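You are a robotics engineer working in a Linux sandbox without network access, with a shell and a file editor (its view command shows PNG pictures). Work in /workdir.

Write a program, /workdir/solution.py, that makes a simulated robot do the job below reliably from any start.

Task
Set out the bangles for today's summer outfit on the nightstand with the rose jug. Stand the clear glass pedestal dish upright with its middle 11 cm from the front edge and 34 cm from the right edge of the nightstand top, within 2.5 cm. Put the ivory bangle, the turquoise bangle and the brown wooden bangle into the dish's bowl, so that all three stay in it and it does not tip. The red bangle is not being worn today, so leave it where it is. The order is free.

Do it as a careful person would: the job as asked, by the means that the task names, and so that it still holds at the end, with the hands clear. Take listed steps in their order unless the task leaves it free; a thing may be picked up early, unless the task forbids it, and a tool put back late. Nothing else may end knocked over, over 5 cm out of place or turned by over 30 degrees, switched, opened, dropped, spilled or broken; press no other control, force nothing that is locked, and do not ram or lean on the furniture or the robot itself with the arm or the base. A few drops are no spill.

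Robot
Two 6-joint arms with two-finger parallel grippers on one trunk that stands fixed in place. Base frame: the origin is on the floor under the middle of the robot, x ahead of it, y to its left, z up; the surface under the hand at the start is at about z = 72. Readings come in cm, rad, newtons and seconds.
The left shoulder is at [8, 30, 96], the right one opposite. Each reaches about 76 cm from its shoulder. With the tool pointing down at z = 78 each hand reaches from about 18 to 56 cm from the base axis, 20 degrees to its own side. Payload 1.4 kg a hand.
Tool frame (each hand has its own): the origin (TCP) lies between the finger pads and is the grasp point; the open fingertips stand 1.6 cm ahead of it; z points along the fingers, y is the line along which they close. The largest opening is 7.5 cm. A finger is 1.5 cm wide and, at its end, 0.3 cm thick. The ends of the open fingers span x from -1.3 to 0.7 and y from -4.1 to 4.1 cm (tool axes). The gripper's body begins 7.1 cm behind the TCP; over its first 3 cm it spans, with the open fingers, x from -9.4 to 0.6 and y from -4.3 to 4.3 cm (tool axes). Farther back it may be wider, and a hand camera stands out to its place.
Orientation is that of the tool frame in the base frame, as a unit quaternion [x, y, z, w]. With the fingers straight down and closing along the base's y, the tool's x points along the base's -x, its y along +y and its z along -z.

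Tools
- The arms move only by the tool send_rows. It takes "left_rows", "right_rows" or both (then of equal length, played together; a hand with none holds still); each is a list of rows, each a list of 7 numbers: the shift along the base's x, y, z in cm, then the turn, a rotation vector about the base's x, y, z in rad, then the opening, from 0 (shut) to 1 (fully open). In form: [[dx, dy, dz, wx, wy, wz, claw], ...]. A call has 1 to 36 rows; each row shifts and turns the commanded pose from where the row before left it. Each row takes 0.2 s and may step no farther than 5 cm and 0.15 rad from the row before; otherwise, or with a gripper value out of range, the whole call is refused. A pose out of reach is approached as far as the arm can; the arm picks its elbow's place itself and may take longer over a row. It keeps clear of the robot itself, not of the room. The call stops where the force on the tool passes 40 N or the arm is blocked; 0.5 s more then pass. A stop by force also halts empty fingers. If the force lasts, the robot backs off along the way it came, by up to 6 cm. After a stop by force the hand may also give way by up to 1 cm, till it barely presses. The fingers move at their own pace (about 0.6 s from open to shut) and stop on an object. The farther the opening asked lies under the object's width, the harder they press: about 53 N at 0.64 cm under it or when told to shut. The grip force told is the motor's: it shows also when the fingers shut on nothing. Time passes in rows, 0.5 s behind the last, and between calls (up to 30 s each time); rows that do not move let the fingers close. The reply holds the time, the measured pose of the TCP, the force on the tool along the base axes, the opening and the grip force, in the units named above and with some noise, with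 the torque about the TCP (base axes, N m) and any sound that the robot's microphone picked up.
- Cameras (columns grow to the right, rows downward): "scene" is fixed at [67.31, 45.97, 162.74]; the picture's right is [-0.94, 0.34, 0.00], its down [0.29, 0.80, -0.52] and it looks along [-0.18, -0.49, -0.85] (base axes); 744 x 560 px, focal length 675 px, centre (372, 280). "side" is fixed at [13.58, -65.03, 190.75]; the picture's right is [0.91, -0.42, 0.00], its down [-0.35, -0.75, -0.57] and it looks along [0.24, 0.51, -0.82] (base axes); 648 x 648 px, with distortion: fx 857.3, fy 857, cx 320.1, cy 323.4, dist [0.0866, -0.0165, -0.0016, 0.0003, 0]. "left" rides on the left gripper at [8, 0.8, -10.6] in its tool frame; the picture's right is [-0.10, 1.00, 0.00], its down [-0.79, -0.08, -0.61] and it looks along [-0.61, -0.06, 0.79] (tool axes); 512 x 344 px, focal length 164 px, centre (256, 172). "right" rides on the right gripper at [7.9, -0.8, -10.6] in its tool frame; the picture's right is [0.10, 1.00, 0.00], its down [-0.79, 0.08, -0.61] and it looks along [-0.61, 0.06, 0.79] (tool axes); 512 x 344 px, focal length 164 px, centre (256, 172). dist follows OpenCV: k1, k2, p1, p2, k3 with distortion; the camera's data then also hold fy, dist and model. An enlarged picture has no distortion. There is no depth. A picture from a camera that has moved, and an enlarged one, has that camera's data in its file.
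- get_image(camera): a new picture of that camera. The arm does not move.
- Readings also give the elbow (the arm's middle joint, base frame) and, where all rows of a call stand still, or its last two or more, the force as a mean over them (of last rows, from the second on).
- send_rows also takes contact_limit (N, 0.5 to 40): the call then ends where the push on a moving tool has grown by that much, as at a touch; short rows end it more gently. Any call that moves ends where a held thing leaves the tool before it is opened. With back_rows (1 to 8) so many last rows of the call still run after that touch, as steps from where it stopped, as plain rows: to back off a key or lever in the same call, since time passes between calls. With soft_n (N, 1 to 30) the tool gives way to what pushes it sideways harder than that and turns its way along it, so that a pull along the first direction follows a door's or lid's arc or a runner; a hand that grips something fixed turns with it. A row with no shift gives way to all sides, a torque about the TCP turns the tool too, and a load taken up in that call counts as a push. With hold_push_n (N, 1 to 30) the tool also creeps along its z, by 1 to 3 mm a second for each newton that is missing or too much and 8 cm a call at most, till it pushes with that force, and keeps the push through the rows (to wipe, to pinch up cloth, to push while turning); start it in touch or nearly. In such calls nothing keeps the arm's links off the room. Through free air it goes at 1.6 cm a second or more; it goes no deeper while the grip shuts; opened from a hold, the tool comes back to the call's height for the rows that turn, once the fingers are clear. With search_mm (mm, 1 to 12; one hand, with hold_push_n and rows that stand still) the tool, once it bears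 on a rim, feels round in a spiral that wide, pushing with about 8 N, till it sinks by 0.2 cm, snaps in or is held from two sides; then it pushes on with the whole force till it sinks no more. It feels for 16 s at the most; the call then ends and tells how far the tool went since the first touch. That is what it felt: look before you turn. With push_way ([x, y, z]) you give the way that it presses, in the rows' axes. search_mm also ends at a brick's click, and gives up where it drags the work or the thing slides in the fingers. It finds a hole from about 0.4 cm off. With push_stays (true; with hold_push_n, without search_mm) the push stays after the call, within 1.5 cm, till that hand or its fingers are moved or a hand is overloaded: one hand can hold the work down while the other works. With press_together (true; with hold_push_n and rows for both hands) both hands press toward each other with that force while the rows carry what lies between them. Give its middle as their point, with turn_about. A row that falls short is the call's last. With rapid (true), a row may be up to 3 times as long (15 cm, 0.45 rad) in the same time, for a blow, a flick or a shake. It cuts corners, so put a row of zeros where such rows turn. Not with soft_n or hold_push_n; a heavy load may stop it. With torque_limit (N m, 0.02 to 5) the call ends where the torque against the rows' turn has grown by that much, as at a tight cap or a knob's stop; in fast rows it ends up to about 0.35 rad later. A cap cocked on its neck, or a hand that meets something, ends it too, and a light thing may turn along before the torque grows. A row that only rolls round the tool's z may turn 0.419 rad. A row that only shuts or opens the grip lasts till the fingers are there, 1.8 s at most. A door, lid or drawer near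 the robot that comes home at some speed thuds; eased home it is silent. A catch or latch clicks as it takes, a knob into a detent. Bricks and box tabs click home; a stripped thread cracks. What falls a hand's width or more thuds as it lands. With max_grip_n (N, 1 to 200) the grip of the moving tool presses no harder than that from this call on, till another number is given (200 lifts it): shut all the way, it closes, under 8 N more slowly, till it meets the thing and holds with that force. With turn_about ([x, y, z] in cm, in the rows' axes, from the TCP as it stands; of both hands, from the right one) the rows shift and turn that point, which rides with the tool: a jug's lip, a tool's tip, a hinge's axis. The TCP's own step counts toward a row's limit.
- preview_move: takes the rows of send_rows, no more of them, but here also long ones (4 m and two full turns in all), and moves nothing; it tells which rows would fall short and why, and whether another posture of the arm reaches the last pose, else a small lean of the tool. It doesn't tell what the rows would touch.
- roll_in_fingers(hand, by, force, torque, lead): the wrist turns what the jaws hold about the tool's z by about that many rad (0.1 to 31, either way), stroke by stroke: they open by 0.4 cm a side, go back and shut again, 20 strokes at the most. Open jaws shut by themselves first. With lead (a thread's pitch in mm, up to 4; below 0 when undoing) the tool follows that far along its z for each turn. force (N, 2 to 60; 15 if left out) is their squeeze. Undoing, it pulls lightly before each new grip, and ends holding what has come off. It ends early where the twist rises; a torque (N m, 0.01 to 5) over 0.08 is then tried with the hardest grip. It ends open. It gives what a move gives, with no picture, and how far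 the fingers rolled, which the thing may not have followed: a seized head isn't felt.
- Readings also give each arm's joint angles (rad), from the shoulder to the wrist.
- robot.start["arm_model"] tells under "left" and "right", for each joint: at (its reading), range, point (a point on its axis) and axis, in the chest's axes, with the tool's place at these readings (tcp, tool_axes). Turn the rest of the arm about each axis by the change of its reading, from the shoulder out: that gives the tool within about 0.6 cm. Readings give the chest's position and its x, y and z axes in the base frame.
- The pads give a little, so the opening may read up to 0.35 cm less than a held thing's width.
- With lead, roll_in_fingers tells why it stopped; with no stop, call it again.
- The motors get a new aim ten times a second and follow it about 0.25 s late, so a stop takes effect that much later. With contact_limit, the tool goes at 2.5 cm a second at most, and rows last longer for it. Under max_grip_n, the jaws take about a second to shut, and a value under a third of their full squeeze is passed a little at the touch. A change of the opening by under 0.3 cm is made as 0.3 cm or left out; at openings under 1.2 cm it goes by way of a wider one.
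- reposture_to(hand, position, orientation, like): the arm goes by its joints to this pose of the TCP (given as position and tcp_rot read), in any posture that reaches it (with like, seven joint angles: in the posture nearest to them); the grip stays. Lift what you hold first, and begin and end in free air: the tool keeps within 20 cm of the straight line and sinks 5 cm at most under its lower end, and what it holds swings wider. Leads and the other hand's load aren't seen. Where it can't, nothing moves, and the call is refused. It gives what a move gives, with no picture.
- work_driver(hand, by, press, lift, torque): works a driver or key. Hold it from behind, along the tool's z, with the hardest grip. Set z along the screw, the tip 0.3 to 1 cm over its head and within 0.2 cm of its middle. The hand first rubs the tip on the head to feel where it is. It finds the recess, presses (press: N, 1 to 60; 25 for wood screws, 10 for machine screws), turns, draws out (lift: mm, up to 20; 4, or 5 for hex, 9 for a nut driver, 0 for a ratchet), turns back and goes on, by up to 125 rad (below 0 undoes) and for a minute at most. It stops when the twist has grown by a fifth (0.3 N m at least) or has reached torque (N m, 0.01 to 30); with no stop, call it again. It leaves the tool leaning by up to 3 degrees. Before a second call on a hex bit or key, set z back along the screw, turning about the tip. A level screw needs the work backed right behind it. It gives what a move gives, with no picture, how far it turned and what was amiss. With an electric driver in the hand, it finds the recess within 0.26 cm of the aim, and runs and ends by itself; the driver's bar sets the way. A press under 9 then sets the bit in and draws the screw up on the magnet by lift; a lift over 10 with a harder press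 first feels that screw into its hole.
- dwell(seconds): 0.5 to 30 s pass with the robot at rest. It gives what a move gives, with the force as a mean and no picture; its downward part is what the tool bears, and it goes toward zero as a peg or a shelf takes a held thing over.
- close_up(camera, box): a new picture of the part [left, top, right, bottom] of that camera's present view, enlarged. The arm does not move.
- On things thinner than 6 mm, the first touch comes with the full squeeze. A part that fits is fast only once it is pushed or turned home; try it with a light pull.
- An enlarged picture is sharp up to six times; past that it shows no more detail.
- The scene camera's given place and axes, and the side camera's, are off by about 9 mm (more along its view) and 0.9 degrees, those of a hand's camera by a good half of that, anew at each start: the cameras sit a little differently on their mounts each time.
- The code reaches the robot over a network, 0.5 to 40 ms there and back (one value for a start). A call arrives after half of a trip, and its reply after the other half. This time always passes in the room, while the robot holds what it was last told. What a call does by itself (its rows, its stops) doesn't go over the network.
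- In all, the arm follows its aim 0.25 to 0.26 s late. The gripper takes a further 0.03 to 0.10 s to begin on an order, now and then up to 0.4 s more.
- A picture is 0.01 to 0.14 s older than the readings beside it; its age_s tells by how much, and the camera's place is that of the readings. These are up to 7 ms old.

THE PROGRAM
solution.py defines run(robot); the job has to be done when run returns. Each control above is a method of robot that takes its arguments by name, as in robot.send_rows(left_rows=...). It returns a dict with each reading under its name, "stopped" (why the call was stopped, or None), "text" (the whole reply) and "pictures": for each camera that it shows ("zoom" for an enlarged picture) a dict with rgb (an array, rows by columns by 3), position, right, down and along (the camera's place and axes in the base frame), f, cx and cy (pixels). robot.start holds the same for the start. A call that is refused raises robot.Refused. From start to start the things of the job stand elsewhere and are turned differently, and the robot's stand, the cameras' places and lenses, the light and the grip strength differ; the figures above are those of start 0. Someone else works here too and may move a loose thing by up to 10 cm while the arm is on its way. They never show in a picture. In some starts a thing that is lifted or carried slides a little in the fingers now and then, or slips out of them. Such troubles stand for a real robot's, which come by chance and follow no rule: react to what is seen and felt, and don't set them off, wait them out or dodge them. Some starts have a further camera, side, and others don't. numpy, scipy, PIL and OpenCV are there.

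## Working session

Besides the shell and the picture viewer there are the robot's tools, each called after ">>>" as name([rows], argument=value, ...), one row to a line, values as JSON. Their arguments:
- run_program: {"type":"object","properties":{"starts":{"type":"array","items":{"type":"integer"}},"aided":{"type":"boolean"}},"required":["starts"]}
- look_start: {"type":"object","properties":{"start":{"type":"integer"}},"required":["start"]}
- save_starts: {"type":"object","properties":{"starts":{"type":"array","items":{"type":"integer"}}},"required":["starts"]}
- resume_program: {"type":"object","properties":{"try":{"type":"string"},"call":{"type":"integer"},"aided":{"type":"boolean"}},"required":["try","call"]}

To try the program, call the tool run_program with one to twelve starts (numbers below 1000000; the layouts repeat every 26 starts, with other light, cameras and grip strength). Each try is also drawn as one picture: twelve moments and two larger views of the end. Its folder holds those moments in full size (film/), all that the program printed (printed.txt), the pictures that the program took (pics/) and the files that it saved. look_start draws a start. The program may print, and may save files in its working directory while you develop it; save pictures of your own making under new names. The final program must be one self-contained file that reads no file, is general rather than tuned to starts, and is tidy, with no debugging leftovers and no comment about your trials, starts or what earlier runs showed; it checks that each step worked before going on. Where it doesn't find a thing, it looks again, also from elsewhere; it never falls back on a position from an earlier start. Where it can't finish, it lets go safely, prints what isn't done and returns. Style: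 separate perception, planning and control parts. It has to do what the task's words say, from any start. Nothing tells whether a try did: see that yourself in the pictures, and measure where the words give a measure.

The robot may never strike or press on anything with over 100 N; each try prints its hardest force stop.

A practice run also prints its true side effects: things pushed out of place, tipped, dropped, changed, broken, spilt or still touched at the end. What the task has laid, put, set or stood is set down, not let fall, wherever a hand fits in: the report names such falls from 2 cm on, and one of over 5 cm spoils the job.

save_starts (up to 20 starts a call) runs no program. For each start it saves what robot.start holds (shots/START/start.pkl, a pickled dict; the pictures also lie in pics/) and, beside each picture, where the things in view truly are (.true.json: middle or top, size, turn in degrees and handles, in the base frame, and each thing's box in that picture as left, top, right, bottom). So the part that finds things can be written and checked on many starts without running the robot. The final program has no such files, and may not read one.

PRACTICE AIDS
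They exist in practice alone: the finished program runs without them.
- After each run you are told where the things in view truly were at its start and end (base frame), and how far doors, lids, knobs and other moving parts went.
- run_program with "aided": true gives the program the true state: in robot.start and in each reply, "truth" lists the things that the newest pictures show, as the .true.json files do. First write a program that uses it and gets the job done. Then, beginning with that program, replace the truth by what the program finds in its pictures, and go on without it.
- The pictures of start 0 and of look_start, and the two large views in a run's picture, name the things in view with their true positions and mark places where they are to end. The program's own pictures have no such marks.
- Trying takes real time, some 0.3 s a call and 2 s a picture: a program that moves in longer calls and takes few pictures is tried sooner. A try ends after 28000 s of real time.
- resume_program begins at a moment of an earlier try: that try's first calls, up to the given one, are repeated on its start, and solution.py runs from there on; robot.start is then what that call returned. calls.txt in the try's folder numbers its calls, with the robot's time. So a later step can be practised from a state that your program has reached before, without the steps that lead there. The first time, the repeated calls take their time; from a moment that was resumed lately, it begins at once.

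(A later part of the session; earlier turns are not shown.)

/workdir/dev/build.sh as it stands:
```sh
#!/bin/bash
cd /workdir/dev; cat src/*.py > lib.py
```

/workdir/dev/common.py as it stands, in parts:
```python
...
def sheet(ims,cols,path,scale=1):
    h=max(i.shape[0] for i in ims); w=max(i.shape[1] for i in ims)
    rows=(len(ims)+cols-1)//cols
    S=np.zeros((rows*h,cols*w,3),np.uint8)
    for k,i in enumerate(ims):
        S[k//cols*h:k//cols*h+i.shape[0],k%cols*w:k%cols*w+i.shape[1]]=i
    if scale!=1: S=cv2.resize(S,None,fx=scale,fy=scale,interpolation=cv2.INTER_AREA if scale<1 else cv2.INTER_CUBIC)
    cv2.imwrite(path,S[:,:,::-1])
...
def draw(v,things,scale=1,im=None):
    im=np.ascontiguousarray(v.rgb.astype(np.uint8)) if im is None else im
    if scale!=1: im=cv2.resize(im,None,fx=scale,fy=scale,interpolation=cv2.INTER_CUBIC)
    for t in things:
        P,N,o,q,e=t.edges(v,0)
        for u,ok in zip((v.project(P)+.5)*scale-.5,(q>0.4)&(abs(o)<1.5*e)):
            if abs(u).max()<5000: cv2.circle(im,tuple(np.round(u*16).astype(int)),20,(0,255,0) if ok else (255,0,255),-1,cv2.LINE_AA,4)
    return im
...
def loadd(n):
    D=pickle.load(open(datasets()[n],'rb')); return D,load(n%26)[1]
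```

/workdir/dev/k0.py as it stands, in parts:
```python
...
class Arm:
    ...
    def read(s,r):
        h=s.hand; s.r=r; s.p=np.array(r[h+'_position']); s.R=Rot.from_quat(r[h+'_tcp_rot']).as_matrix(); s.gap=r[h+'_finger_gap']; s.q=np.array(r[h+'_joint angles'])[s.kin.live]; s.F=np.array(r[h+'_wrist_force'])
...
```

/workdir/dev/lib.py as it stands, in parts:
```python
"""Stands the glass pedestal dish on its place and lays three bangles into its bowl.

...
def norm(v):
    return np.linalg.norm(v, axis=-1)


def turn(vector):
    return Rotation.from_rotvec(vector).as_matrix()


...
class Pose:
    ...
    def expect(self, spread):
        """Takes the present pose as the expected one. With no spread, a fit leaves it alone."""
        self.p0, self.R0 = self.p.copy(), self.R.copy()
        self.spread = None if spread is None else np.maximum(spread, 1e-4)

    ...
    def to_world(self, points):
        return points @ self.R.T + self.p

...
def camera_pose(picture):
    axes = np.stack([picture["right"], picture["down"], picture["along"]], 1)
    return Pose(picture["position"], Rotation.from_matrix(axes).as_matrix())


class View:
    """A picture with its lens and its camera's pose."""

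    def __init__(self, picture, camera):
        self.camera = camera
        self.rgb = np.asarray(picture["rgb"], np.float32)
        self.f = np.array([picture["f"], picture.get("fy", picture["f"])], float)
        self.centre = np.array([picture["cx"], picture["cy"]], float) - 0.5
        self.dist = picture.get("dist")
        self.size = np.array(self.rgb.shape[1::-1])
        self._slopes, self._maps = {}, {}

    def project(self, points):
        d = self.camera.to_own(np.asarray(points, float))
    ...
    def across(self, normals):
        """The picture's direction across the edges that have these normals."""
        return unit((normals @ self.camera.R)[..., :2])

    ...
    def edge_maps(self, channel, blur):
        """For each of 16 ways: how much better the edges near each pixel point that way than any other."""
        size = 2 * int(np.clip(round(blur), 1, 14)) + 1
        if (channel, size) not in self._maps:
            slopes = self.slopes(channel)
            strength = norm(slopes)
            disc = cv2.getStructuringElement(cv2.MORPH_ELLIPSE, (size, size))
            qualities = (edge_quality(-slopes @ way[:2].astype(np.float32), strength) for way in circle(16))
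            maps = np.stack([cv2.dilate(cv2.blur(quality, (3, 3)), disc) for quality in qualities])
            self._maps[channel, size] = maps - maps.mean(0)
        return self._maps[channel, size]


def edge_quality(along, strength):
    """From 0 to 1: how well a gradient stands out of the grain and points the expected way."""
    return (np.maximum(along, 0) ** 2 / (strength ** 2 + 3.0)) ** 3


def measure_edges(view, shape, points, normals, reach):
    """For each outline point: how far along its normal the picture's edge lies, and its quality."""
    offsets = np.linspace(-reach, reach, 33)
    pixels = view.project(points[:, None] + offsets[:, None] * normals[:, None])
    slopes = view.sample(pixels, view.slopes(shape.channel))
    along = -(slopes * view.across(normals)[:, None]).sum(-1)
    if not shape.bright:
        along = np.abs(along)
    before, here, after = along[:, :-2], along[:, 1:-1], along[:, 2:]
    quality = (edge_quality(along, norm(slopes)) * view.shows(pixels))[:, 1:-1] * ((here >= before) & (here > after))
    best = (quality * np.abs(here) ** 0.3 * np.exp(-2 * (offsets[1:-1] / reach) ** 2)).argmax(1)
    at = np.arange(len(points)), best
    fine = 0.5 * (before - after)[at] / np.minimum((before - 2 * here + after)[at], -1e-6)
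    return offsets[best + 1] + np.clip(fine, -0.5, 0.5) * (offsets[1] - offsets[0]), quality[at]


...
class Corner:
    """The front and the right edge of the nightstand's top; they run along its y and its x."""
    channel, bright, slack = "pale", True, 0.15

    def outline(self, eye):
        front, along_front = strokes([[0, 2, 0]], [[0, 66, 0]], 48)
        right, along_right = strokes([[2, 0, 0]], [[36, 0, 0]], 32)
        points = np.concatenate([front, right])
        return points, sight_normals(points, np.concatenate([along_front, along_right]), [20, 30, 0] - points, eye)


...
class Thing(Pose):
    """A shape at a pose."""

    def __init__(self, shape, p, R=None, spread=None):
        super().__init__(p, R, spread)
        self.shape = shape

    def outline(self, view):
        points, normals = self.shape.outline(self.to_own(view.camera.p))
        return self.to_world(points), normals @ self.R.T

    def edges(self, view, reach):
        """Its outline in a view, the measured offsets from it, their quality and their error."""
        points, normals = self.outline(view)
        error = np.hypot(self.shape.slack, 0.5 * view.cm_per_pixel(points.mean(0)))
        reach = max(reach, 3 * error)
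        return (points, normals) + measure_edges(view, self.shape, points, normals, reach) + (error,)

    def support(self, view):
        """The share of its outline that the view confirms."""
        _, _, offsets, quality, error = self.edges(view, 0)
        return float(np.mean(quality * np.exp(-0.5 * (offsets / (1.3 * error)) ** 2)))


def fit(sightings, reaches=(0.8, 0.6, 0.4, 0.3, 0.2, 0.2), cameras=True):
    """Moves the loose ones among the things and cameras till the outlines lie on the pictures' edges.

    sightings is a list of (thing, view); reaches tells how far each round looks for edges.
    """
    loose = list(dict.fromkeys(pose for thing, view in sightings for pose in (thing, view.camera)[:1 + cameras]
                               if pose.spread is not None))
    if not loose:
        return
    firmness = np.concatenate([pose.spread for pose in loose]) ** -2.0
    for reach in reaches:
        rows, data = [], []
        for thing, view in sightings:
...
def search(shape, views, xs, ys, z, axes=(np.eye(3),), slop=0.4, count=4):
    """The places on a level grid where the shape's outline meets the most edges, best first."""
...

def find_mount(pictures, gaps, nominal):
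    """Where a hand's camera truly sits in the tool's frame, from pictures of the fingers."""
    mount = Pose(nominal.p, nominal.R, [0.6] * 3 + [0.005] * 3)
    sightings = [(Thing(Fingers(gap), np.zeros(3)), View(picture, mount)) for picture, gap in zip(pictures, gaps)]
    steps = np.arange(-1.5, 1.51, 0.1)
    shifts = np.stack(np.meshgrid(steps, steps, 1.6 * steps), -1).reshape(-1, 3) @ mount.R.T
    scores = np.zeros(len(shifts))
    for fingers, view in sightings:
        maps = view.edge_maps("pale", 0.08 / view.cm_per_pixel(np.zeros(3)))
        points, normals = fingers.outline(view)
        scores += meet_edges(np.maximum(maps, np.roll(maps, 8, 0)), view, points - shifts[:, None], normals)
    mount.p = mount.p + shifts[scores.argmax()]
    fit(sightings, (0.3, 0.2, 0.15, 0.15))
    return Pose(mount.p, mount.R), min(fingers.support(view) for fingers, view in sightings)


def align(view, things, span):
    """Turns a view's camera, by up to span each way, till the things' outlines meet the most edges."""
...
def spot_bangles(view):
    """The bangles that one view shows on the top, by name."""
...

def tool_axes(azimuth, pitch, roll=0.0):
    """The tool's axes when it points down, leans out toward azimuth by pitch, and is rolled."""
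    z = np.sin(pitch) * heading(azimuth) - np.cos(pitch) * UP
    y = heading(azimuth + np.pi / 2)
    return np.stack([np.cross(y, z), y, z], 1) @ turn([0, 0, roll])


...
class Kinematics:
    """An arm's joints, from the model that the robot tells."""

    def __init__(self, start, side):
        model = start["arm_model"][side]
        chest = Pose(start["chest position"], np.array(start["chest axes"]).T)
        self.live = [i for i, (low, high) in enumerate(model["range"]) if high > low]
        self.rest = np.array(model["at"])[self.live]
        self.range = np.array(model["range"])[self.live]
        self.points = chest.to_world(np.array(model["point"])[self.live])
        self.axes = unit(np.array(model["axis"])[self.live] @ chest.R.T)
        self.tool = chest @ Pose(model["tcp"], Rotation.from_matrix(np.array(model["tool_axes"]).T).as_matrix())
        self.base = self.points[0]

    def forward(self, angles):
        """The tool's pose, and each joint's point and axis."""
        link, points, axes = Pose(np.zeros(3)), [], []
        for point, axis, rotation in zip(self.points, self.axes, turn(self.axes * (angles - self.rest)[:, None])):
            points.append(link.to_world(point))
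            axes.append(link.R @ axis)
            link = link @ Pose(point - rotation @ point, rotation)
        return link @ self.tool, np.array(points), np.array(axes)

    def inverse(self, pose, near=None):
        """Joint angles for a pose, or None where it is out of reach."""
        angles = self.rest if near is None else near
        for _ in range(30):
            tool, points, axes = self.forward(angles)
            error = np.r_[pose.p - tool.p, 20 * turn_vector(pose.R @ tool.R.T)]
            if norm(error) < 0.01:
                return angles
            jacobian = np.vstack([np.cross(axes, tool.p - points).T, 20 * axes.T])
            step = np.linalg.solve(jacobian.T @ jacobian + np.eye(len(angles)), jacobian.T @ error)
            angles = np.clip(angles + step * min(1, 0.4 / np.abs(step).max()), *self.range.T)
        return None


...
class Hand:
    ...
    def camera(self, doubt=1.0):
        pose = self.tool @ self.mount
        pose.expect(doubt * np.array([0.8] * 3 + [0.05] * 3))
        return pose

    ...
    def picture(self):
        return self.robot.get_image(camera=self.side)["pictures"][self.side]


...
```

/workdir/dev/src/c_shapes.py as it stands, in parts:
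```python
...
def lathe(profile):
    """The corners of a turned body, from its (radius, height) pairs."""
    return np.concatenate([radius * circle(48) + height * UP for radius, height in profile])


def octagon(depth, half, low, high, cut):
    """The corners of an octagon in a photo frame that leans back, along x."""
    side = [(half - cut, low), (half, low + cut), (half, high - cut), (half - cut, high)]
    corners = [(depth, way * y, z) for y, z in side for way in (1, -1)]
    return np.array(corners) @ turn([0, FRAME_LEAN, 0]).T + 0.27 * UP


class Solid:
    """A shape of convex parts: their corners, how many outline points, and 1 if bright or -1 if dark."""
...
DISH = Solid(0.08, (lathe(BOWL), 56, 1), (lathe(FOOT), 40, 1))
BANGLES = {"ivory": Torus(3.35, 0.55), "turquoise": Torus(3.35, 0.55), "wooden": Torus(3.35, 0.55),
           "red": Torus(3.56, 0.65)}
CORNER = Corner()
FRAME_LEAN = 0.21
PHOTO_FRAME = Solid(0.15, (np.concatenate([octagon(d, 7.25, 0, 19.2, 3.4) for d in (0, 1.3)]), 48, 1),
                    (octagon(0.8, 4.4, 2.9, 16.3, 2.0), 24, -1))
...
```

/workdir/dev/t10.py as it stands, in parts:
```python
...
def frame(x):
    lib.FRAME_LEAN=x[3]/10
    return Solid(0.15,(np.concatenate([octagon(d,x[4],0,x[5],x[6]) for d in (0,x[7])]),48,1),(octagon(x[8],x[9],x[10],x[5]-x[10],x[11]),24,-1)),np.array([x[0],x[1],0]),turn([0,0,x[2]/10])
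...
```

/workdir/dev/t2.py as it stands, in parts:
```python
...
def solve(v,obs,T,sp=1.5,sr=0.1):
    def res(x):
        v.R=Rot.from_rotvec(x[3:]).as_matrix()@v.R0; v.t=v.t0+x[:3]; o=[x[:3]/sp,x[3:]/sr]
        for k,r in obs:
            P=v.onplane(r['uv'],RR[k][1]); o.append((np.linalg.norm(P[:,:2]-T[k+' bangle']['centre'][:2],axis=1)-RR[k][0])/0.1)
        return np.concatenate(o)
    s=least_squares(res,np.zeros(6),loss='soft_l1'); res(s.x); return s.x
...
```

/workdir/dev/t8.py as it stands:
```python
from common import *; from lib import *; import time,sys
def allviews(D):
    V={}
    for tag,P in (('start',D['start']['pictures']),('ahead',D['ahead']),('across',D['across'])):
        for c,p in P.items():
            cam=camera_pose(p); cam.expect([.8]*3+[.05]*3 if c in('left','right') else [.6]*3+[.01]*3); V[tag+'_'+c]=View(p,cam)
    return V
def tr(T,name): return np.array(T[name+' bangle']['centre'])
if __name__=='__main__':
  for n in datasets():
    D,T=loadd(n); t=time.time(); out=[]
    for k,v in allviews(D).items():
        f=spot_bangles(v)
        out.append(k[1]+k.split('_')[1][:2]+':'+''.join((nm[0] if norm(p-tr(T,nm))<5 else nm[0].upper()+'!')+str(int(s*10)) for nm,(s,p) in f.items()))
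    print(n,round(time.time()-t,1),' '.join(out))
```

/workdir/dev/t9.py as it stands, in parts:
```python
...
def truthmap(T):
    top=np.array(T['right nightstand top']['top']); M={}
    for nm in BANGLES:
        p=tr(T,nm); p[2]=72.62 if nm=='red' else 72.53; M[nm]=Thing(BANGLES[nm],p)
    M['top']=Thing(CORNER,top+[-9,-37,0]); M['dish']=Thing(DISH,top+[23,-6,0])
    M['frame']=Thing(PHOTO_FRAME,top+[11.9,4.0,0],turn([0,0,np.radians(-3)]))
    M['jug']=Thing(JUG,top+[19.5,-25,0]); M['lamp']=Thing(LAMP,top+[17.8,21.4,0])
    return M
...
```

```bash
cd /workdir/dev; python - <<'EOF'
s=open('src/c_shapes.py').read()
a=s.index('FRAME_LEAN = ')
s=s[:a]+'''PHOTO_FRAME = Solid(0.15, (np.concatenate([octagon(depth, 7.25, 0, 18.93, 3.4) for depth in (0, 1.27)]), 48, 1),
                    (octagon(0.52, 3.9, 3.46, 15.47, 1.53), 24, -1))
JUG = Solid(0.2, (lathe([(2.8, 0.3), (4.8, 2.5), (5.7, 4.5), (5.25, 6.5), (4.15, 8.5)]), 40, 1),
            (lathe([(4.42, 14.0)]), 24, -1))
LAMP = Solid(0.2, (lathe([(5.15, 0.2), (6.85, 2.5), (7.25, 5.5), (6.73, 8.5), (5.42, 11.5), (2.9, 14.5)]), 40, 1),
             (lathe([(8.7, 17.55), (8.25, 34.8)]), 48, 1))


'''
s=s.replace("FRAME_LEAN","0.208")
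open('src/c_shapes.py','w').write(s)
s=open('t9.py').read().replace("[11.9,4.0,0]","[12.03,4.17,0]"); open('t9.py','w').write(s)
EOF
./build.sh; cat > t11.py <<'EOF'
from t9 import *
def yaws(lim,step): return [turn([0,0,a]) for a in np.arange(-lim,lim+1e-6,step)]
def best2(t,views): return np.mean(sorted(t.support(v) for v in views)[-2:])
for n in map(int,sys.argv[1:]):
    D,T=loadd(n); V=allviews(D); M=truthmap(T); t0=time.time()
    del V['across_left']
    for c in ('scene','side'):
        V['ahead_'+c].camera=V['start_'+c].camera
    if n%2: del V['ahead_side'],V['start_side']
    views=list(V.values()); S={}; best={}
    for v in views:
        for nm,(s,p) in spot_bangles(v).items():
            d=p-v.camera.p; sig=v.camera.spread[3]*(d@d)/-d[2]+0.5
            sc=(s-0.3)/sig
            if s>0.45 and sc>best.get(nm,0): best[nm]=sc; S[nm]=Thing(BANGLES[nm],p+[0,0,0.08*(nm=='red')],spread=[2,2,.03,0,0,0])
    for v in views: align(v,S.values(),2.5*v.camera.spread[3])
    fit([(t,v) for t in S.values() for v in views],(1.2,.8,.6,.4,.3,.2))
    out=[f'{n} {len(views)}v']
    xs=np.arange(30,80,.6); ys=np.arange(-45,45,.6)
    for nm,shape,X,Y,ax in (('top',CORNER,np.arange(20,52,.5),np.arange(-56,-20,.5),yaws(.12,.02)),('frame',PHOTO_FRAME,xs,ys,yaws(.6,.15)),('jug',JUG,xs,ys,yaws(0,1)),('lamp',LAMP,xs,ys,yaws(0,1)),('dish',DISH,xs,ys,yaws(0,1))):
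        C=search(shape,views,X,Y,72,ax,slop=0.5,count=3)
        for c in C:
            c.expect([1,1,0.03,0,0,0.1*(len(ax)>1)]); fit([(c,v) for v in views],(.8,.6,.4),cameras=False)
        S[nm]=C[0]
        fit([(t,v) for t in S.values() for v in views],(.6,.4,.3))
        out.append(nm+':'+','.join(f"{best2(c,views):.2f}"+('' if norm(c.p-M[nm].p)<2 else '!') for c in C))
    # error after removing the common shift
    off=np.mean([S[k].p-M[k].p for k in BANGLES],0)
    out.append('off'+str(off[:2])+' '+' '.join(f"{k[:3]}{(S[k].p-M[k].p-off)[:2].round(1)}" for k in ('top','frame','jug','lamp','dish')))
    goal=S['top'].to_world(np.array([11,34,0]))-M['top'].to_world(np.array([11,34,0]))-off
    print(' '.join(out),'goal',goal[:2],round(time.time()-t0),flush=True)
EOF
export OMP_NUM_THREADS=1 OPENBLAS_NUM_THREADS=1; (python t11.py 0 1 2 14 29 30 31 > o1.txt &  python t11.py 32 33 34 35 36 37 38 39 > o2.txt; wait); cat o1.txt o2.txt
```

```text
0 9v top:0.81,0.77,0.79 frame:0.90,0.89,0.83 jug:0.53,0.19!,0.24! lamp:0.58,0.53,0.56 dish:0.69,0.16!,0.19! off[-0.24 -0.33] top[-0.3  0.2] fra[-0.1  0. ] jug[0.  0.2] lam[-0.1  0. ] dis[-0.1  0.1] goal [-0.36  0.22] 22
1 7v top:0.80,0.71,0.67 frame:0.74,0.33,0.31! jug:0.50,0.22!,0.42 lamp:0.57,0.51,0.48 dish:0.51,0.15!,0.13! off[-0.09  0.13] top[-0.4  0.3] fra[-0.1  0.1] jug[0. 0.] lam[-0.1 -0. ] dis[-0.   0.1] goal [-0.45  0.3 ] 16
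2 9v top:0.80,0.77,0.65 frame:0.82,0.81,0.81 jug:0.54,0.19!,0.52 lamp:0.56,0.53,0.48 dish:0.52,0.18!,0.18! off[0.27 0.29] top[-0.2  0.1] fra[-0.1  0. ] jug[0.1 0.1] lam[-0.2  0.1] dis[-0.1  0.2] goal [-0.39  0.15] 21
14 9v top:0.72,0.51,0.58 frame:0.80,0.76,0.61 jug:0.61,0.27,0.25! lamp:0.53,0.44,0.52 dish:0.62,0.18!,0.14! off[ 0.41 -0.04] top[-0.3  0.1] fra[-0. -0.] jug[-0.  -0.1] lam[-0.  0.] dis[-0.1 -0. ] goal [-0.36  0.09] 21
29 7v top:0.75,0.67,0.63 frame:0.59,0.65,0.53 jug:0.52,0.21!,0.27 lamp:0.56,0.56,0.55 dish:0.61,0.20,0.20 off[ 0.36 -0.28] top[-0.8  0.3] fra[-0.5  0.3] jug[-0.5 -0.1] lam[-0.4  0.1] dis[-0.5 -0.1] goal [-0.78  0.28] 16
30 9v top:0.63,0.74!,0.77 frame:0.76,0.76,0.75 jug:0.60,0.20!,0.23! lamp:0.50,0.48,0.48 dish:0.59,0.17!,0.15! off[ 0.03 -0.58] top[-0.4  0.2] fra[-0.  -0.1] jug[-0.1 -0. ] lam[ 0.1 -0. ] dis[-0.1 -0.1] goal [-0.37  0.16] 22
31 7v top:0.77,0.59,0.51! frame:0.72,0.72,0.33 jug:0.53,0.19!,0.25! lamp:0.53,0.51,0.52 dish:0.63,0.15!,0.17! off[0.03 0.11] top[-0.2  0.2] fra[-0.  0.] jug[0.1 0. ] lam[-0.   0.2] dis[0. 0.] goal [-0.34  0.28] 15
32 9v top:0.83,0.83,0.57 frame:0.77,0.74,0.43 jug:0.55,0.27,0.19! lamp:0.56,0.56,0.56 dish:0.66,0.17!,0.10! off[-0.07 -0.08] top[-0.3  0.3] fra[-0.1 -0. ] jug[-0.   0.1] lam[-0.1 -0. ] dis[-0.1  0. ] goal [-0.24  0.26] 22
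33 7v top:0.52,0.51,0.48 frame:0.73,0.31,0.47! jug:0.56,0.19!,0.22! lamp:0.53,0.54,0.48 dish:0.72,0.17!,0.19! off[-0.48  0.01] top[0.3 0.6] fra[0.2 0.1] jug[0.6 0. ] lam[0.5 0. ] dis[0.6 0.1] goal [0.27 0.66] 16
34 9v top:0.73,0.55!,0.54 frame:0.75,0.73,0.34! jug:0.55,0.48,0.38 lamp:0.58,0.53,0.53 dish:0.62,0.16!,0.19! off[ 0.55 -0.45] top[-0.6 -0. ] fra[ 0.1 -0.1] jug[-0.2 -0.2] lam[ 0.1 -0.2] dis[-0.1 -0.2] goal [-0.45 -0.04] 21
35 7v top:0.75,0.59!,0.43 frame:0.74,0.69,0.32! jug:0.55,0.25!,0.33 lamp:0.48,0.48,0.48 dish:0.19!,0.47,0.16! off[0.27 0.01] top[-0.4  0.2] fra[-0. -0.] jug[-0.2 -0.1] lam[-0. -0.] dis[-25.5  -9.9] goal [-0.48  0.18] 16
36 9v top:0.75,0.74,0.73 frame:0.74,0.74,0.73 jug:0.54,0.48,0.33 lamp:0.58,0.58,0.58 dish:0.65,0.16!,0.17! off[ 0.24 -0.74] top[-0.4  0.2] fra[-0.1 -0.1] jug[-0.1 -0. ] lam[ 0.  -0.1] dis[-0.1 -0. ] goal [-0.27  0.2 ] 21
37 7v top:0.66,0.64,0.69 frame:0.72,0.60,0.40 jug:0.54,0.21!,0.26 lamp:0.51,0.52,0.52 dish:0.68,0.17!,0.15! off[-0.57  0.44] top[-0.2  0.1] fra[-0.2 -0.1] jug[0.2 0. ] lam[-0.  -0.1] dis[ 0. -0.] goal [-0.28  0.12] 16
38 9v top:0.74,0.67,0.67 frame:0.71,0.68,0.60 jug:0.59,0.58,0.32 lamp:0.58,0.55,0.56 dish:0.64,0.13!,0.16! off[ 0.55 -0.  ] top[-0.2  0.2] fra[-0.  -0.1] jug[-0.1 -0.1] lam[ 0.1 -0.1] dis[-0.1 -0.1] goal [-0.13  0.15] 21
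39 7v top:0.80,0.40,0.42! frame:0.70,0.67,0.64 jug:0.57,0.21!,0.22! lamp:0.58,0.58,0.57 dish:0.56,0.17!,0.15! off[-0.31 -0.36] top[-0.3  0.1] fra[0. 0.] jug[ 0.  -0.1] lam[ 0.  -0.1] dis[-0.  -0.1] goal [-0.3   0.14] 16
```

```bash
cd /workdir/dev; cat > src/a_head.py <<'EOF'
"""Stands the glass pedestal dish on its place and lays three bangles into its bowl.

Perception fits the outlines of things of known shape to the pictures, which also corrects the
cameras' poses. Planning picks grasps and ways that keep clear of what was seen. Control moves
the soft arms by what the hand cameras measure. Lengths are in cm, angles in rad.
"""
import cv2
import numpy as np
from scipy import ndimage
from scipy.spatial.transform import Rotation

UP = np.array([0.0, 0.0, 1.0])
TOP_Z = 72.0
GOAL_FROM_FRONT, GOAL_FROM_RIGHT = 11.0, 34.0
WORN = ("ivory bangle", "turquoise bangle", "wooden bangle")


class Trouble(Exception):
    """A step did not work."""


# ==================================================================================== geometry

def norm(v):
    return np.linalg.norm(v, axis=-1)


def unit(v):
    return v / np.maximum(norm(v), 1e-9)[..., None]


def turn(vector):
    return Rotation.from_rotvec(vector).as_matrix()


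def turn_vector(matrix):
    return Rotation.from_matrix(matrix).as_rotvec()


def heading(angle):
    return np.stack([np.cos(angle), np.sin(angle), 0 * angle], -1)


def bearing(v):
    return np.arctan2(v[1], v[0])


def circle(count):
    return heading(np.linspace(0, 2 * np.pi, count, endpoint=False))


def steps(limit, step):
    count = round(limit / step)
    return step * np.arange(-count, count + 1)


def grid(*axes):
    return np.stack(np.meshgrid(*axes, indexing="ij"), -1).reshape(-1, len(axes))


def yaws(limit, step):
    return turn(steps(limit, step)[:, None] * UP)


def leans(limit, step):
    vectors = grid(steps(limit, step), steps(limit, step), [0])
    return turn(vectors[norm(vectors) < limit + 0.3 * step])


class Pose:
    """A place and axes, with what is expected of them and how firmly (3 shifts, 3 turns)."""

    def __init__(self, p=(0, 0, 0), R=None, spread=None):
        self.p = np.array(p, float)
        self.R = np.eye(3) if R is None else np.array(R, float)
        self.expect(spread)

    def expect(self, spread):
        """Takes the present pose as the expected one. With no spread, a fit leaves it alone."""
        self.p0, self.R0 = self.p, self.R
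        self.spread = None if spread is None else np.maximum(spread, 1e-4)

    def deviation(self):
        return np.r_[self.p - self.p0, turn_vector(self.R @ self.R0.T)]

    def nudge(self, step):
        self.p = self.p + step[:3]
        self.R = turn(step[3:]) @ self.R

    def to_world(self, points):
        return points @ self.R.T + self.p

    def to_own(self, points):
        return (points - self.p) @ self.R

    def __matmul__(self, other):
        return Pose(self.to_world(other.p), self.R @ other.R)

    def inverse(self):
        return Pose(-self.p @ self.R, self.R.T)

    def shifted(self, shift):
        return Pose(self.p + shift, self.R)

    def tilt(self):
        return np.arccos(min(abs(self.R[2, 2]), 1))


EOF
cat > src/b_view.py <<'EOF'
# ======================================================================== perception: pictures

def camera_pose(picture):
    axes = np.stack([picture["right"], picture["down"], picture["along"]], 1)
    return Pose(picture["position"], Rotation.from_matrix(axes).as_matrix())


def edge_quality(along, strength):
    """From 0 to 1: how well a gradient stands out of the grain and points the expected way."""
    return (np.maximum(along, 0) ** 2 / (strength ** 2 + 3.0)) ** 3


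class View:
    """A picture with its lens and its camera's pose.

    Edges are sought in a channel: "pale" and "vivid" for things that are paler or more vivid
    than what lies behind them, "any" for a change of colour either way.
    """

    def __init__(self, picture, camera):
        self.camera = camera
        self.rgb = np.asarray(picture["rgb"], np.float32)
        self.f = np.array([picture["f"], picture.get("fy", picture["f"])], float)
        self.centre = np.array([picture["cx"], picture["cy"]], float) - 0.5
        self.dist = picture.get("dist")
        self.size = np.array(self.rgb.shape[1::-1])
        self._slopes, self._maps = {}, {}

    def project(self, points):
        d = self.camera.to_own(points)
        n = np.where(d[..., 2:] > 0.5, d[..., :2] / np.maximum(d[..., 2:], 0.5), 9.0)
        if self.dist is not None:
            k1, k2, p1, p2, k3 = self.dist
            x, y = np.clip(n[..., 0], -1, 1), np.clip(n[..., 1], -1, 1)
            r = x * x + y * y
            g = 1 + r * (k1 + r * (k2 + r * k3))
            n = np.stack([x * g + 2 * p1 * x * y + p2 * (r + 2 * x * x),
                          y * g + p1 * (r + 2 * y * y) + 2 * p2 * x * y], -1)
        return n * self.f + self.centre

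    def shows(self, pixels):
        u, v = pixels[..., 0], pixels[..., 1]
        return (u > 2) & (v > 2) & (u < self.size[0] - 3) & (v < self.size[1] - 3)

    def across(self, normals):
        """The picture's direction across the edges that have these normals."""
        return unit((normals @ self.camera.R)[..., :2])

    def cm_per_pixel(self, point):
        return max(self.camera.to_own(point)[2], 3.0) / self.f[0]

    @staticmethod
    def sample(image, pixels):
        places = np.clip(pixels, -9, 9999).astype(np.float32).reshape(-1, pixels.shape[-2], 2)
        return cv2.remap(image, places, None, cv2.INTER_LINEAR).reshape(pixels.shape[:-1] + image.shape[2:])

    def slopes(self, channel):
        """A channel's gradient, in units of the picture's grain."""
        if channel not in self._slopes:
            red, green, blue = cv2.split(self.rgb)
            greys = {"pale": [0.3 * green + 0.7 * blue], "vivid": [self.rgb.max(2)], "any": [red, green, blue]}[channel]
            slopes = np.stack([np.dstack(np.gradient(cv2.GaussianBlur(np.sqrt(grey + 20), (0, 0), 1.2))[::-1])
                               for grey in greys])
            slopes = np.take_along_axis(slopes, norm(slopes).argmax(0)[None, :, :, None], 0)[0]
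            self._slopes[channel] = slopes / np.float32(max(np.percentile(norm(slopes), 35), 0.006))
        return self._slopes[channel]

    def edge_maps(self, channel, blur):
        """For each of 16 ways: how much better the edges near each pixel point that way than any other."""
        size = 2 * int(np.clip(round(blur), 1, 14)) + 1
        if (channel, size) not in self._maps:
            slopes = self.slopes(channel)
            strength = norm(slopes)
            disc = cv2.getStructuringElement(cv2.MORPH_ELLIPSE, (size, size))
            qualities = (edge_quality(-slopes @ way[:2], strength) for way in circle(16).astype(np.float32))
            maps = np.stack([cv2.dilate(cv2.blur(quality, (3, 3)), disc) for quality in qualities])
            if channel == "any":
                maps = np.maximum(maps, np.roll(maps, 8, 0))
            self._maps[channel, size] = maps - maps.mean(0)
        return self._maps[channel, size]

    def meet_edges(self, channel, blur, outlines, normals):
        """How well each of many moved copies of one outline lies on edges, give or take blur pixels."""
        way = np.round(bearing(self.across(normals).T) * 8 / np.pi).astype(int) % 16
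        pixels = self.project(outlines)
        u, v = np.moveaxis(np.clip(pixels + 0.5, 0, self.size - 1).astype(int), -1, 0)
        return (self.edge_maps(channel, blur)[way, v, u] * self.shows(pixels)).mean(-1)

    def measure_edges(self, channel, points, normals, reach):
        """For each outline point: how far along its normal the picture's edge lies, and its quality."""
        offsets = np.linspace(-reach, reach, 33)
        pixels = self.project(points[:, None] + offsets[:, None] * normals[:, None])
        slopes = self.sample(self.slopes(channel), pixels)
        along = -(slopes * self.across(normals)[:, None]).sum(-1)
        if channel == "any":
            along = np.abs(along)
        before, here, after = along[:, :-2], along[:, 1:-1], along[:, 2:]
        peaks = (here >= before) & (here > after)
        quality = (edge_quality(along, norm(slopes)) * self.shows(pixels))[:, 1:-1] * peaks
        best = (quality * np.abs(here) ** 0.3 * np.exp(-2 * (offsets[1:-1] / reach) ** 2)).argmax(1)
        at = np.arange(len(points)), best
        fine = 0.5 * (before - after)[at] / np.minimum((before - 2 * here + after)[at], -1e-6)
        return offsets[best + 1] + np.clip(fine, -0.5, 0.5) * (offsets[1] - offsets[0]), quality[at]


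EOF
cat > src/c_shapes.py <<'EOF'
# ========================================================================== perception: shapes
# outline(eye) gives the points of a shape's edges as seen from eye, and normals that are square
# to the lines of sight and point to the darker side. slack is how exact the outline is, and bulk
# lists the convex parts that the shape fills. All is in the shape's own frame.

def strokes(starts, ends, count):
    """Points spread along straight lines, and the lines' directions there."""
    runs = np.subtract(ends, starts)
    share = ((np.arange(count) + 0.5) / count)[:, None, None]
    return (starts + share * runs).reshape(-1, 3), np.tile(runs, (count, 1))


def sight_normals(points, tangents, toward, eye):
    normals = unit(np.cross(tangents, points - eye))
    return normals * np.sign((normals * toward).sum(-1, keepdims=True))


def lathe(profile, count=48):
    """The corners of a turned body, from its (radius, height) pairs."""
    return np.concatenate([radius * circle(count) + height * UP for radius, height in profile])


def octagon(depths, half, low, high, cut):
    """The corners of an octagonal slab in a photo frame that leans back along x."""
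    side = [(half - cut, low), (half, low + cut), (half, high - cut), (half - cut, high)]
    corners = [(depth, way * y, z) for depth in depths for y, z in side for way in (1, -1)]
    return np.array(corners) @ turn([0, 0.208, 0]).T + 0.27 * UP


class Solid:
    """A shape of convex parts, each as its corners, a number of outline points and 1 if pale, -1 if dark."""
    channel = "pale"

    def __init__(self, slack, parts, unseen=()):
        self.slack, self.parts = slack, parts
        self.bulk = [corners for corners, _, _ in parts] + list(unseen)

    def outline(self, eye):
        return tuple(map(np.concatenate, zip(*(self.part_outline(eye, *part) for part in self.parts))))

    @staticmethod
    def part_outline(eye, corners, count, shade):
        middle = corners.mean(0)
        sight = unit(middle - eye)
        side = unit(np.cross(sight, UP + [1e-3, 0, 0]))
        seen = (corners - eye) @ np.stack([side, np.cross(sight, side), sight], 1)
        flat = seen[:, :2] / np.maximum(seen[:, 2:], 0.5)
        loop = cv2.convexHull(flat.astype(np.float32), returnPoints=False).ravel()
        loop = np.r_[loop, loop[0]]
        lengths = np.r_[0, np.cumsum(norm(np.diff(flat[loop], axis=0)))]
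        at = np.interp((np.arange(count) + 0.5) / count * lengths[-1], lengths, np.arange(len(loop)))
        starts = corners[loop[at.astype(int)]]
        runs = corners[loop[at.astype(int) + 1]] - starts
        points = starts + runs * (at % 1)[:, None]
        return points, sight_normals(points, runs, shade * (points - middle), eye)


class Torus:
    """A bangle; its origin is its middle."""
    slack = 0.06

    def __init__(self, radius, tube, channel):
        self.radius, self.tube, self.channel = radius, tube, channel
        self.bulk = [lathe([(radius + tube, -tube), (radius + tube, tube)])]

    def outline(self, eye):
        radial = circle(40)
        core = self.radius * radial
        normals = unit(np.cross(np.cross(UP, radial), eye - core))
        normals = np.concatenate([normals, -normals])
        return np.concatenate([core, core]) + self.tube * normals, normals


class Corner:
    """The front and the right edge of the nightstand's top; they run along its y and its x."""
    channel, slack, bulk = "pale", 0.15, []
    MOULDING = 0.3

    def outline(self, eye):
        front = strokes([[-self.MOULDING, 2, 0]], [[-self.MOULDING, 66, 0]], 48)
        right = strokes([[2, 0, 0]], [[36, 0, 0]], 32)
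        points, tangents = map(np.concatenate, zip(front, right))
        return points, sight_normals(points, tangents, [20, 30, 0] - points, eye)


class Fingers:
    """The edges of the two fingers in the tool's frame, at one opening."""
    channel, slack = "any", 0.04
    LINES = ([[0.85, 0.17, 1.38], [0.84, 0.61, -1.39], [0.87, 2.0, -4.88]],
             [[0.66, -0.1, 0.0], [0.58, 0.4, -5.2]],
             [[-0.4, 0.0, 1.3], [-1.64, 0.01, 0.53], [-2.87, 0.07, -1.43]])

    def __init__(self, gap):
        pieces = np.array([pair for line in self.LINES for pair in zip(line, line[1:])]) + [0, gap / 2, 0]
        pieces = np.concatenate([pieces, pieces * [1, -1, 1]])
        self.points, self.tangents = strokes(pieces[:, 0], pieces[:, 1], 10)

    def outline(self, eye):
        return self.points, unit(np.cross(self.tangents, self.points - eye))


RIM_RADIUS, RIM_HEIGHT, WALL_SLOPE = 5.38, 12.79, 1.01
BOWL = [(1.2, 7.83), (1.72, 8.1), (2.24, 8.46), (2.77, 8.92), (3.29, 9.48), (3.81, 10.14), (4.33, 10.91),
        (4.86, 11.79), (RIM_RADIUS, RIM_HEIGHT)]
DISH = Solid(0.08, [(lathe(BOWL), 56, 1), (lathe([(3.15, 0), (3.15, 0.44)]), 40, 1)], [lathe([(1, 0), (1, 8)])])
PHOTO_FRAME = Solid(0.15, [(octagon((0, 1.27), 7.25, 0, 18.93, 3.4), 48, 1),
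                           (octagon((0.52,), 3.9, 3.46, 15.47, 1.53), 24, -1)],
                    [np.array([(x, y, z) for x, z in ((1.5, 0), (9.5, 0), (4, 13)) for y in (-2, 2)])])
JUG = Solid(0.2, [(lathe([(2.8, 0.3), (4.8, 2.5), (5.7, 4.5), (5.25, 6.5), (4.15, 8.5)]), 40, 1),
                  (lathe([(4.42, 14.0)]), 24, -1)], [lathe([(4.2, 8.5), (5.5, 14), (3, 16.5)])])
LAMP = Solid(0.2, [(lathe([(5.15, 0.2), (6.85, 2.5), (7.25, 5.5), (6.73, 8.5), (5.42, 11.5), (2.9, 14.5)]), 40, 1),
                   (lathe([(8.7, 17.55), (8.25, 34.8)]), 48, 1)])
BANGLE, LIFTED_BANGLE = Torus(3.35, 0.55, "vivid"), Torus(3.35, 0.55, "any")
BANGLES = {**dict.fromkeys(WORN, BANGLE), "red bangle": Torus(3.56, 0.65, "vivid")}


EOF
cat > src/d_fit.py <<'EOF'
# ========================================================================= perception: fitting

class Thing(Pose):
    """A shape at a pose."""

    def __init__(self, shape, p=(0, 0, 0), R=None, spread=None):
        super().__init__(p, R, spread)
        self.shape = shape

    def outline(self, view):
        points, normals = self.shape.outline(self.to_own(view.camera.p))
        return self.to_world(points), normals @ self.R.T

    def edges(self, view, reach):
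        """Its outline in a view, the measured offsets from it, their quality and their error."""
        points, normals = self.outline(view)
        error = np.hypot(self.shape.slack, 0.5 * view.cm_per_pixel(points.mean(0)))
        offsets, quality = view.measure_edges(self.shape.channel, points, normals, max(reach, 3 * error))
        return points, normals, offsets, quality, error

    def support(self, view):
        """The share of its outline that the view confirms."""
        _, _, offsets, quality, error = self.edges(view, 0)
        return float(np.mean(quality * np.exp(-0.5 * (offsets / (1.3 * error)) ** 2)))

    def confirmation(self, views):
        """Its support in the two views that show it best."""
        return np.mean(sorted(map(self.support, views))[-2:])


def fit(sightings, reaches=(0.8, 0.6, 0.4, 0.3, 0.2), cameras=True):
    """Moves the loose ones among the things and cameras till the outlines lie on the pictures' edges.

    sightings is a list of (thing, view); reaches tells how far each round looks for edges.
    """
    poses = [thing for thing, _ in sightings] + [view.camera for _, view in sightings if cameras]
    loose = list(dict.fromkeys(pose for pose in poses if pose.spread is not None))
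    if not loose:
        return
    firmness = np.concatenate([pose.spread for pose in loose]) ** -2.0
    for reach in reaches:
        rows, data = [], []
        for thing, view in sightings:
            points, normals, offsets, quality, error = thing.edges(view, reach)
            block = np.zeros((len(points), len(loose), 6))
            for pose, sign in ((thing, 1), (view.camera, -1)):
                if pose in loose:
                    block[:, loose.index(pose)] = sign * np.hstack([normals, np.cross(points - pose.p, normals)])
            rows.append(block.reshape(len(points), -1))
            data.append(np.stack([offsets, quality, np.full(len(points), error)]))
        rows, (offsets, quality, error) = np.concatenate(rows), np.concatenate(data, 1)
        pull = firmness * np.concatenate([pose.deviation() for pose in loose])
        step = np.zeros(len(firmness))
        for width in (0.8, 0.5, 0.3, 0.2):
            scale = np.maximum(width * reach, 2 * error)
            weighted = rows.T * (0.5 * quality / error ** 2 / (1 + ((offsets - rows @ step) / scale) ** 2) ** 2)
            step = np.linalg.solve(weighted @ rows + np.diag(firmness), weighted @ offsets - pull)
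        for pose, part in zip(loose, step.reshape(-1, 6)):
            pose.nudge(part)


def search(shape, views, places, axes, spread, slop, count, pivot=(0, 0, 0)):
    """Tries a shape at all places and with all axes; gives the best tries, fitted, the best first.

    pivot is the point of the shape that is put at the places; slop is about their spacing.
    """
    scores = np.zeros((len(axes), len(places)))
    cells = np.unique((places - places.min(0)) // 8, axis=0, return_inverse=True)[1].ravel()
    for view in views:
        blur = slop / view.cm_per_pixel(places.mean(0))
        for cell, k in np.ndindex(cells.max() + 1, len(axes)):
            block = places[cells == cell]
            points, normals = Thing(shape, block.mean(0) - axes[k] @ pivot, axes[k]).outline(view)
            outlines = points + (block - block.mean(0))[:, None]
            scores[k, cells == cell] += view.meet_edges(shape.channel, blur, outlines, normals)
    found = []
    for _ in range(count):
        k, at = np.unravel_index(scores.argmax(), scores.shape)
        scores[:, norm(places - places[at]) < 4 * slop] = -np.inf
        found.append(Thing(shape, places[at] - axes[k] @ pivot, axes[k], spread))
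        fit([(found[-1], view) for view in views], slop * np.array([1.6, 1.2, 0.8, 0.6]), cameras=False)
    return sorted(found, key=lambda thing: -sum(map(thing.support, views)))


def align(view, things):
    """Corrects a view's camera by things whose places are known."""
    camera, span = view.camera, 2.5 * view.camera.spread[3]
    vectors = grid(steps(span, span / 6), steps(span, span / 6), steps(span, span / 3)) @ camera.R.T
    turns, scores = turn(vectors), -0.5 * (norm(vectors) / span) ** 2
    for thing in things:
        points, normals = thing.outline(view)
        outlines = (points - camera.p) @ turns + camera.p
        scores += len(points) * view.meet_edges(thing.shape.channel, 0.12 * span * view.f[0], outlines, normals)
    camera.R = turns[scores.argmax()] @ camera.R
    fit([(thing, view) for thing in things], (1.2, 0.8, 0.6, 0.4))


def find_mount(pictures, gaps, nominal):
    """Where a hand's camera truly sits in the tool's frame, and how well the fingers confirm that."""
    mount = Pose(nominal.p, nominal.R, [0.6] * 3 + [0.005] * 3)
    sightings = [(Thing(Fingers(gap)), View(picture, mount)) for picture, gap in zip(pictures, gaps)]
    shifts = grid(steps(1.5, 0.1), steps(1.5, 0.1), steps(2.4, 0.16)) @ mount.R.T
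    scores = np.zeros(len(shifts))
    for fingers, view in sightings:
        points, normals = fingers.outline(view)
        scores += view.meet_edges("any", 0.08 / view.cm_per_pixel(fingers.p), points - shifts[:, None], normals)
    mount.p = mount.p + shifts[scores.argmax()]
    fit(sightings, (0.3, 0.2, 0.15, 0.15))
    return Pose(mount.p, mount.R), min(fingers.support(view) for fingers, view in sightings)


def find_held(thing, view):
    """A held thing as it now sits in the fingers. It and the view's camera are in the tool's frame."""
    grip = np.array([0, 0, 1.0])
    places = grip + grid(steps(1.2, 0.3), steps(0.3, 0.3), steps(1.2, 0.3))
    return search(thing.shape, [view], places, thing.R @ leans(0.6, 0.12), [0.5] * 3 + [0.1] * 3, 0.2, 3,
                  thing.to_own(grip))[0]


EOF
cat > src/e_survey.py <<'EOF'
# ======================================================================= perception: the scene

ON_TOP = [1, 1, 0.04, 0, 0, 0]
TOP_PLACES = grid(np.arange(28, 82, 0.7), np.arange(-50, 50, 0.7), [TOP_Z])
STANDING = {
    "nightstand": (CORNER, grid(np.arange(20, 54, 0.6), np.arange(-58, -18, 0.6), [TOP_Z]), yaws(0.125, 0.025)),
    "photo frame": (PHOTO_FRAME, TOP_PLACES, yaws(0.6, 0.15)),
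    "jug": (JUG, TOP_PLACES, yaws(0, 1)),
    "lamp": (LAMP, TOP_PLACES, yaws(0, 1)),
    "dish": (DISH, TOP_PLACES, yaws(0, 1)),
}
CONFIRMED = 0.35


def colour_of(bangle, view):
    """The name of the bangle whose colour shows within this outline."""
    pixels = view.project(bangle.to_world(bangle.shape.radius * circle(40)))
    red, green, blue = np.median(view.sample(view.rgb, pixels)[view.shows(pixels)], 0) + 1
    if green > 1.25 * red:
        return "turquoise bangle"
    if min(red, green, blue) > 0.68 * max(red, green, blue):
        return "ivory bangle"
    return "wooden bangle" if green - blue > 0.18 * (red - min(green, blue)) else "red bangle"


def spot_bangles(views):
    """The bangles that lie on the top, by name, each from the view that places it best."""
    places = grid(np.arange(24, 80, 0.45), np.arange(-52, 52, 0.45), [TOP_Z + BANGLE.tube])
    spotted = []
    for view in views:
        for ring in search(BANGLE, [view], places, yaws(0, 1), [1.5] * 3 + [0.06] * 3, 0.4, 8):
            support, sight = ring.support(view), ring.p0 - view.camera.p
            if support > 0.42:
                error = 0.5 + view.camera.spread[3] * (sight @ sight) / max(-sight[2], 1)
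                spotted.append(((support - 0.3) / error, colour_of(ring, view), ring.p0))
    return {name: Thing(BANGLES[name], [x, y, TOP_Z + BANGLES[name].tube])
            for _, name, (x, y, _) in sorted(spotted, key=lambda entry: entry[0])}


class Scene:
    """What is known of the nightstand and the things on it."""

    def __init__(self):
        self.things = {}
        self.in_bowl = {}

    @property
    def goal(self):
        return self.things["nightstand"].to_world(np.array([GOAL_FROM_FRONT, GOAL_FROM_RIGHT, 0]))

    def dish_error(self):
        return norm((self.things["dish"].p - self.goal)[:2])

    def missing(self):
        return [name for name in (*STANDING, *WORN) if name not in self.things and name not in self.in_bowl]

    def pile_height(self):
        """How high the bangles in the bowl reach above the dish's foot."""
        return max([ring.p[2] + 0.5 * BANGLE.radius * np.sin(ring.tilt()) + BANGLE.tube
                    for ring in self.in_bowl.values()], default=0)

    def update(self, views):
        """Checks the known things against these views, and seeks those that are not where they were."""
        known = dict(self.things)
        if known:
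            for view in views:
                align(view, known.values())
            self.things = {name: thing for name, thing in known.items()
                           if name == "nightstand" or thing.confirmation(views) > CONFIRMED}
        if not all(name in self.things for name in BANGLES):
            self.things = {**spot_bangles(views), **self.things}
        if not known:
            for view in views:
                align(view, self.things.values())
        self.refit(views, known)
        for name, (shape, places, axes) in STANDING.items():
            if name not in self.things:
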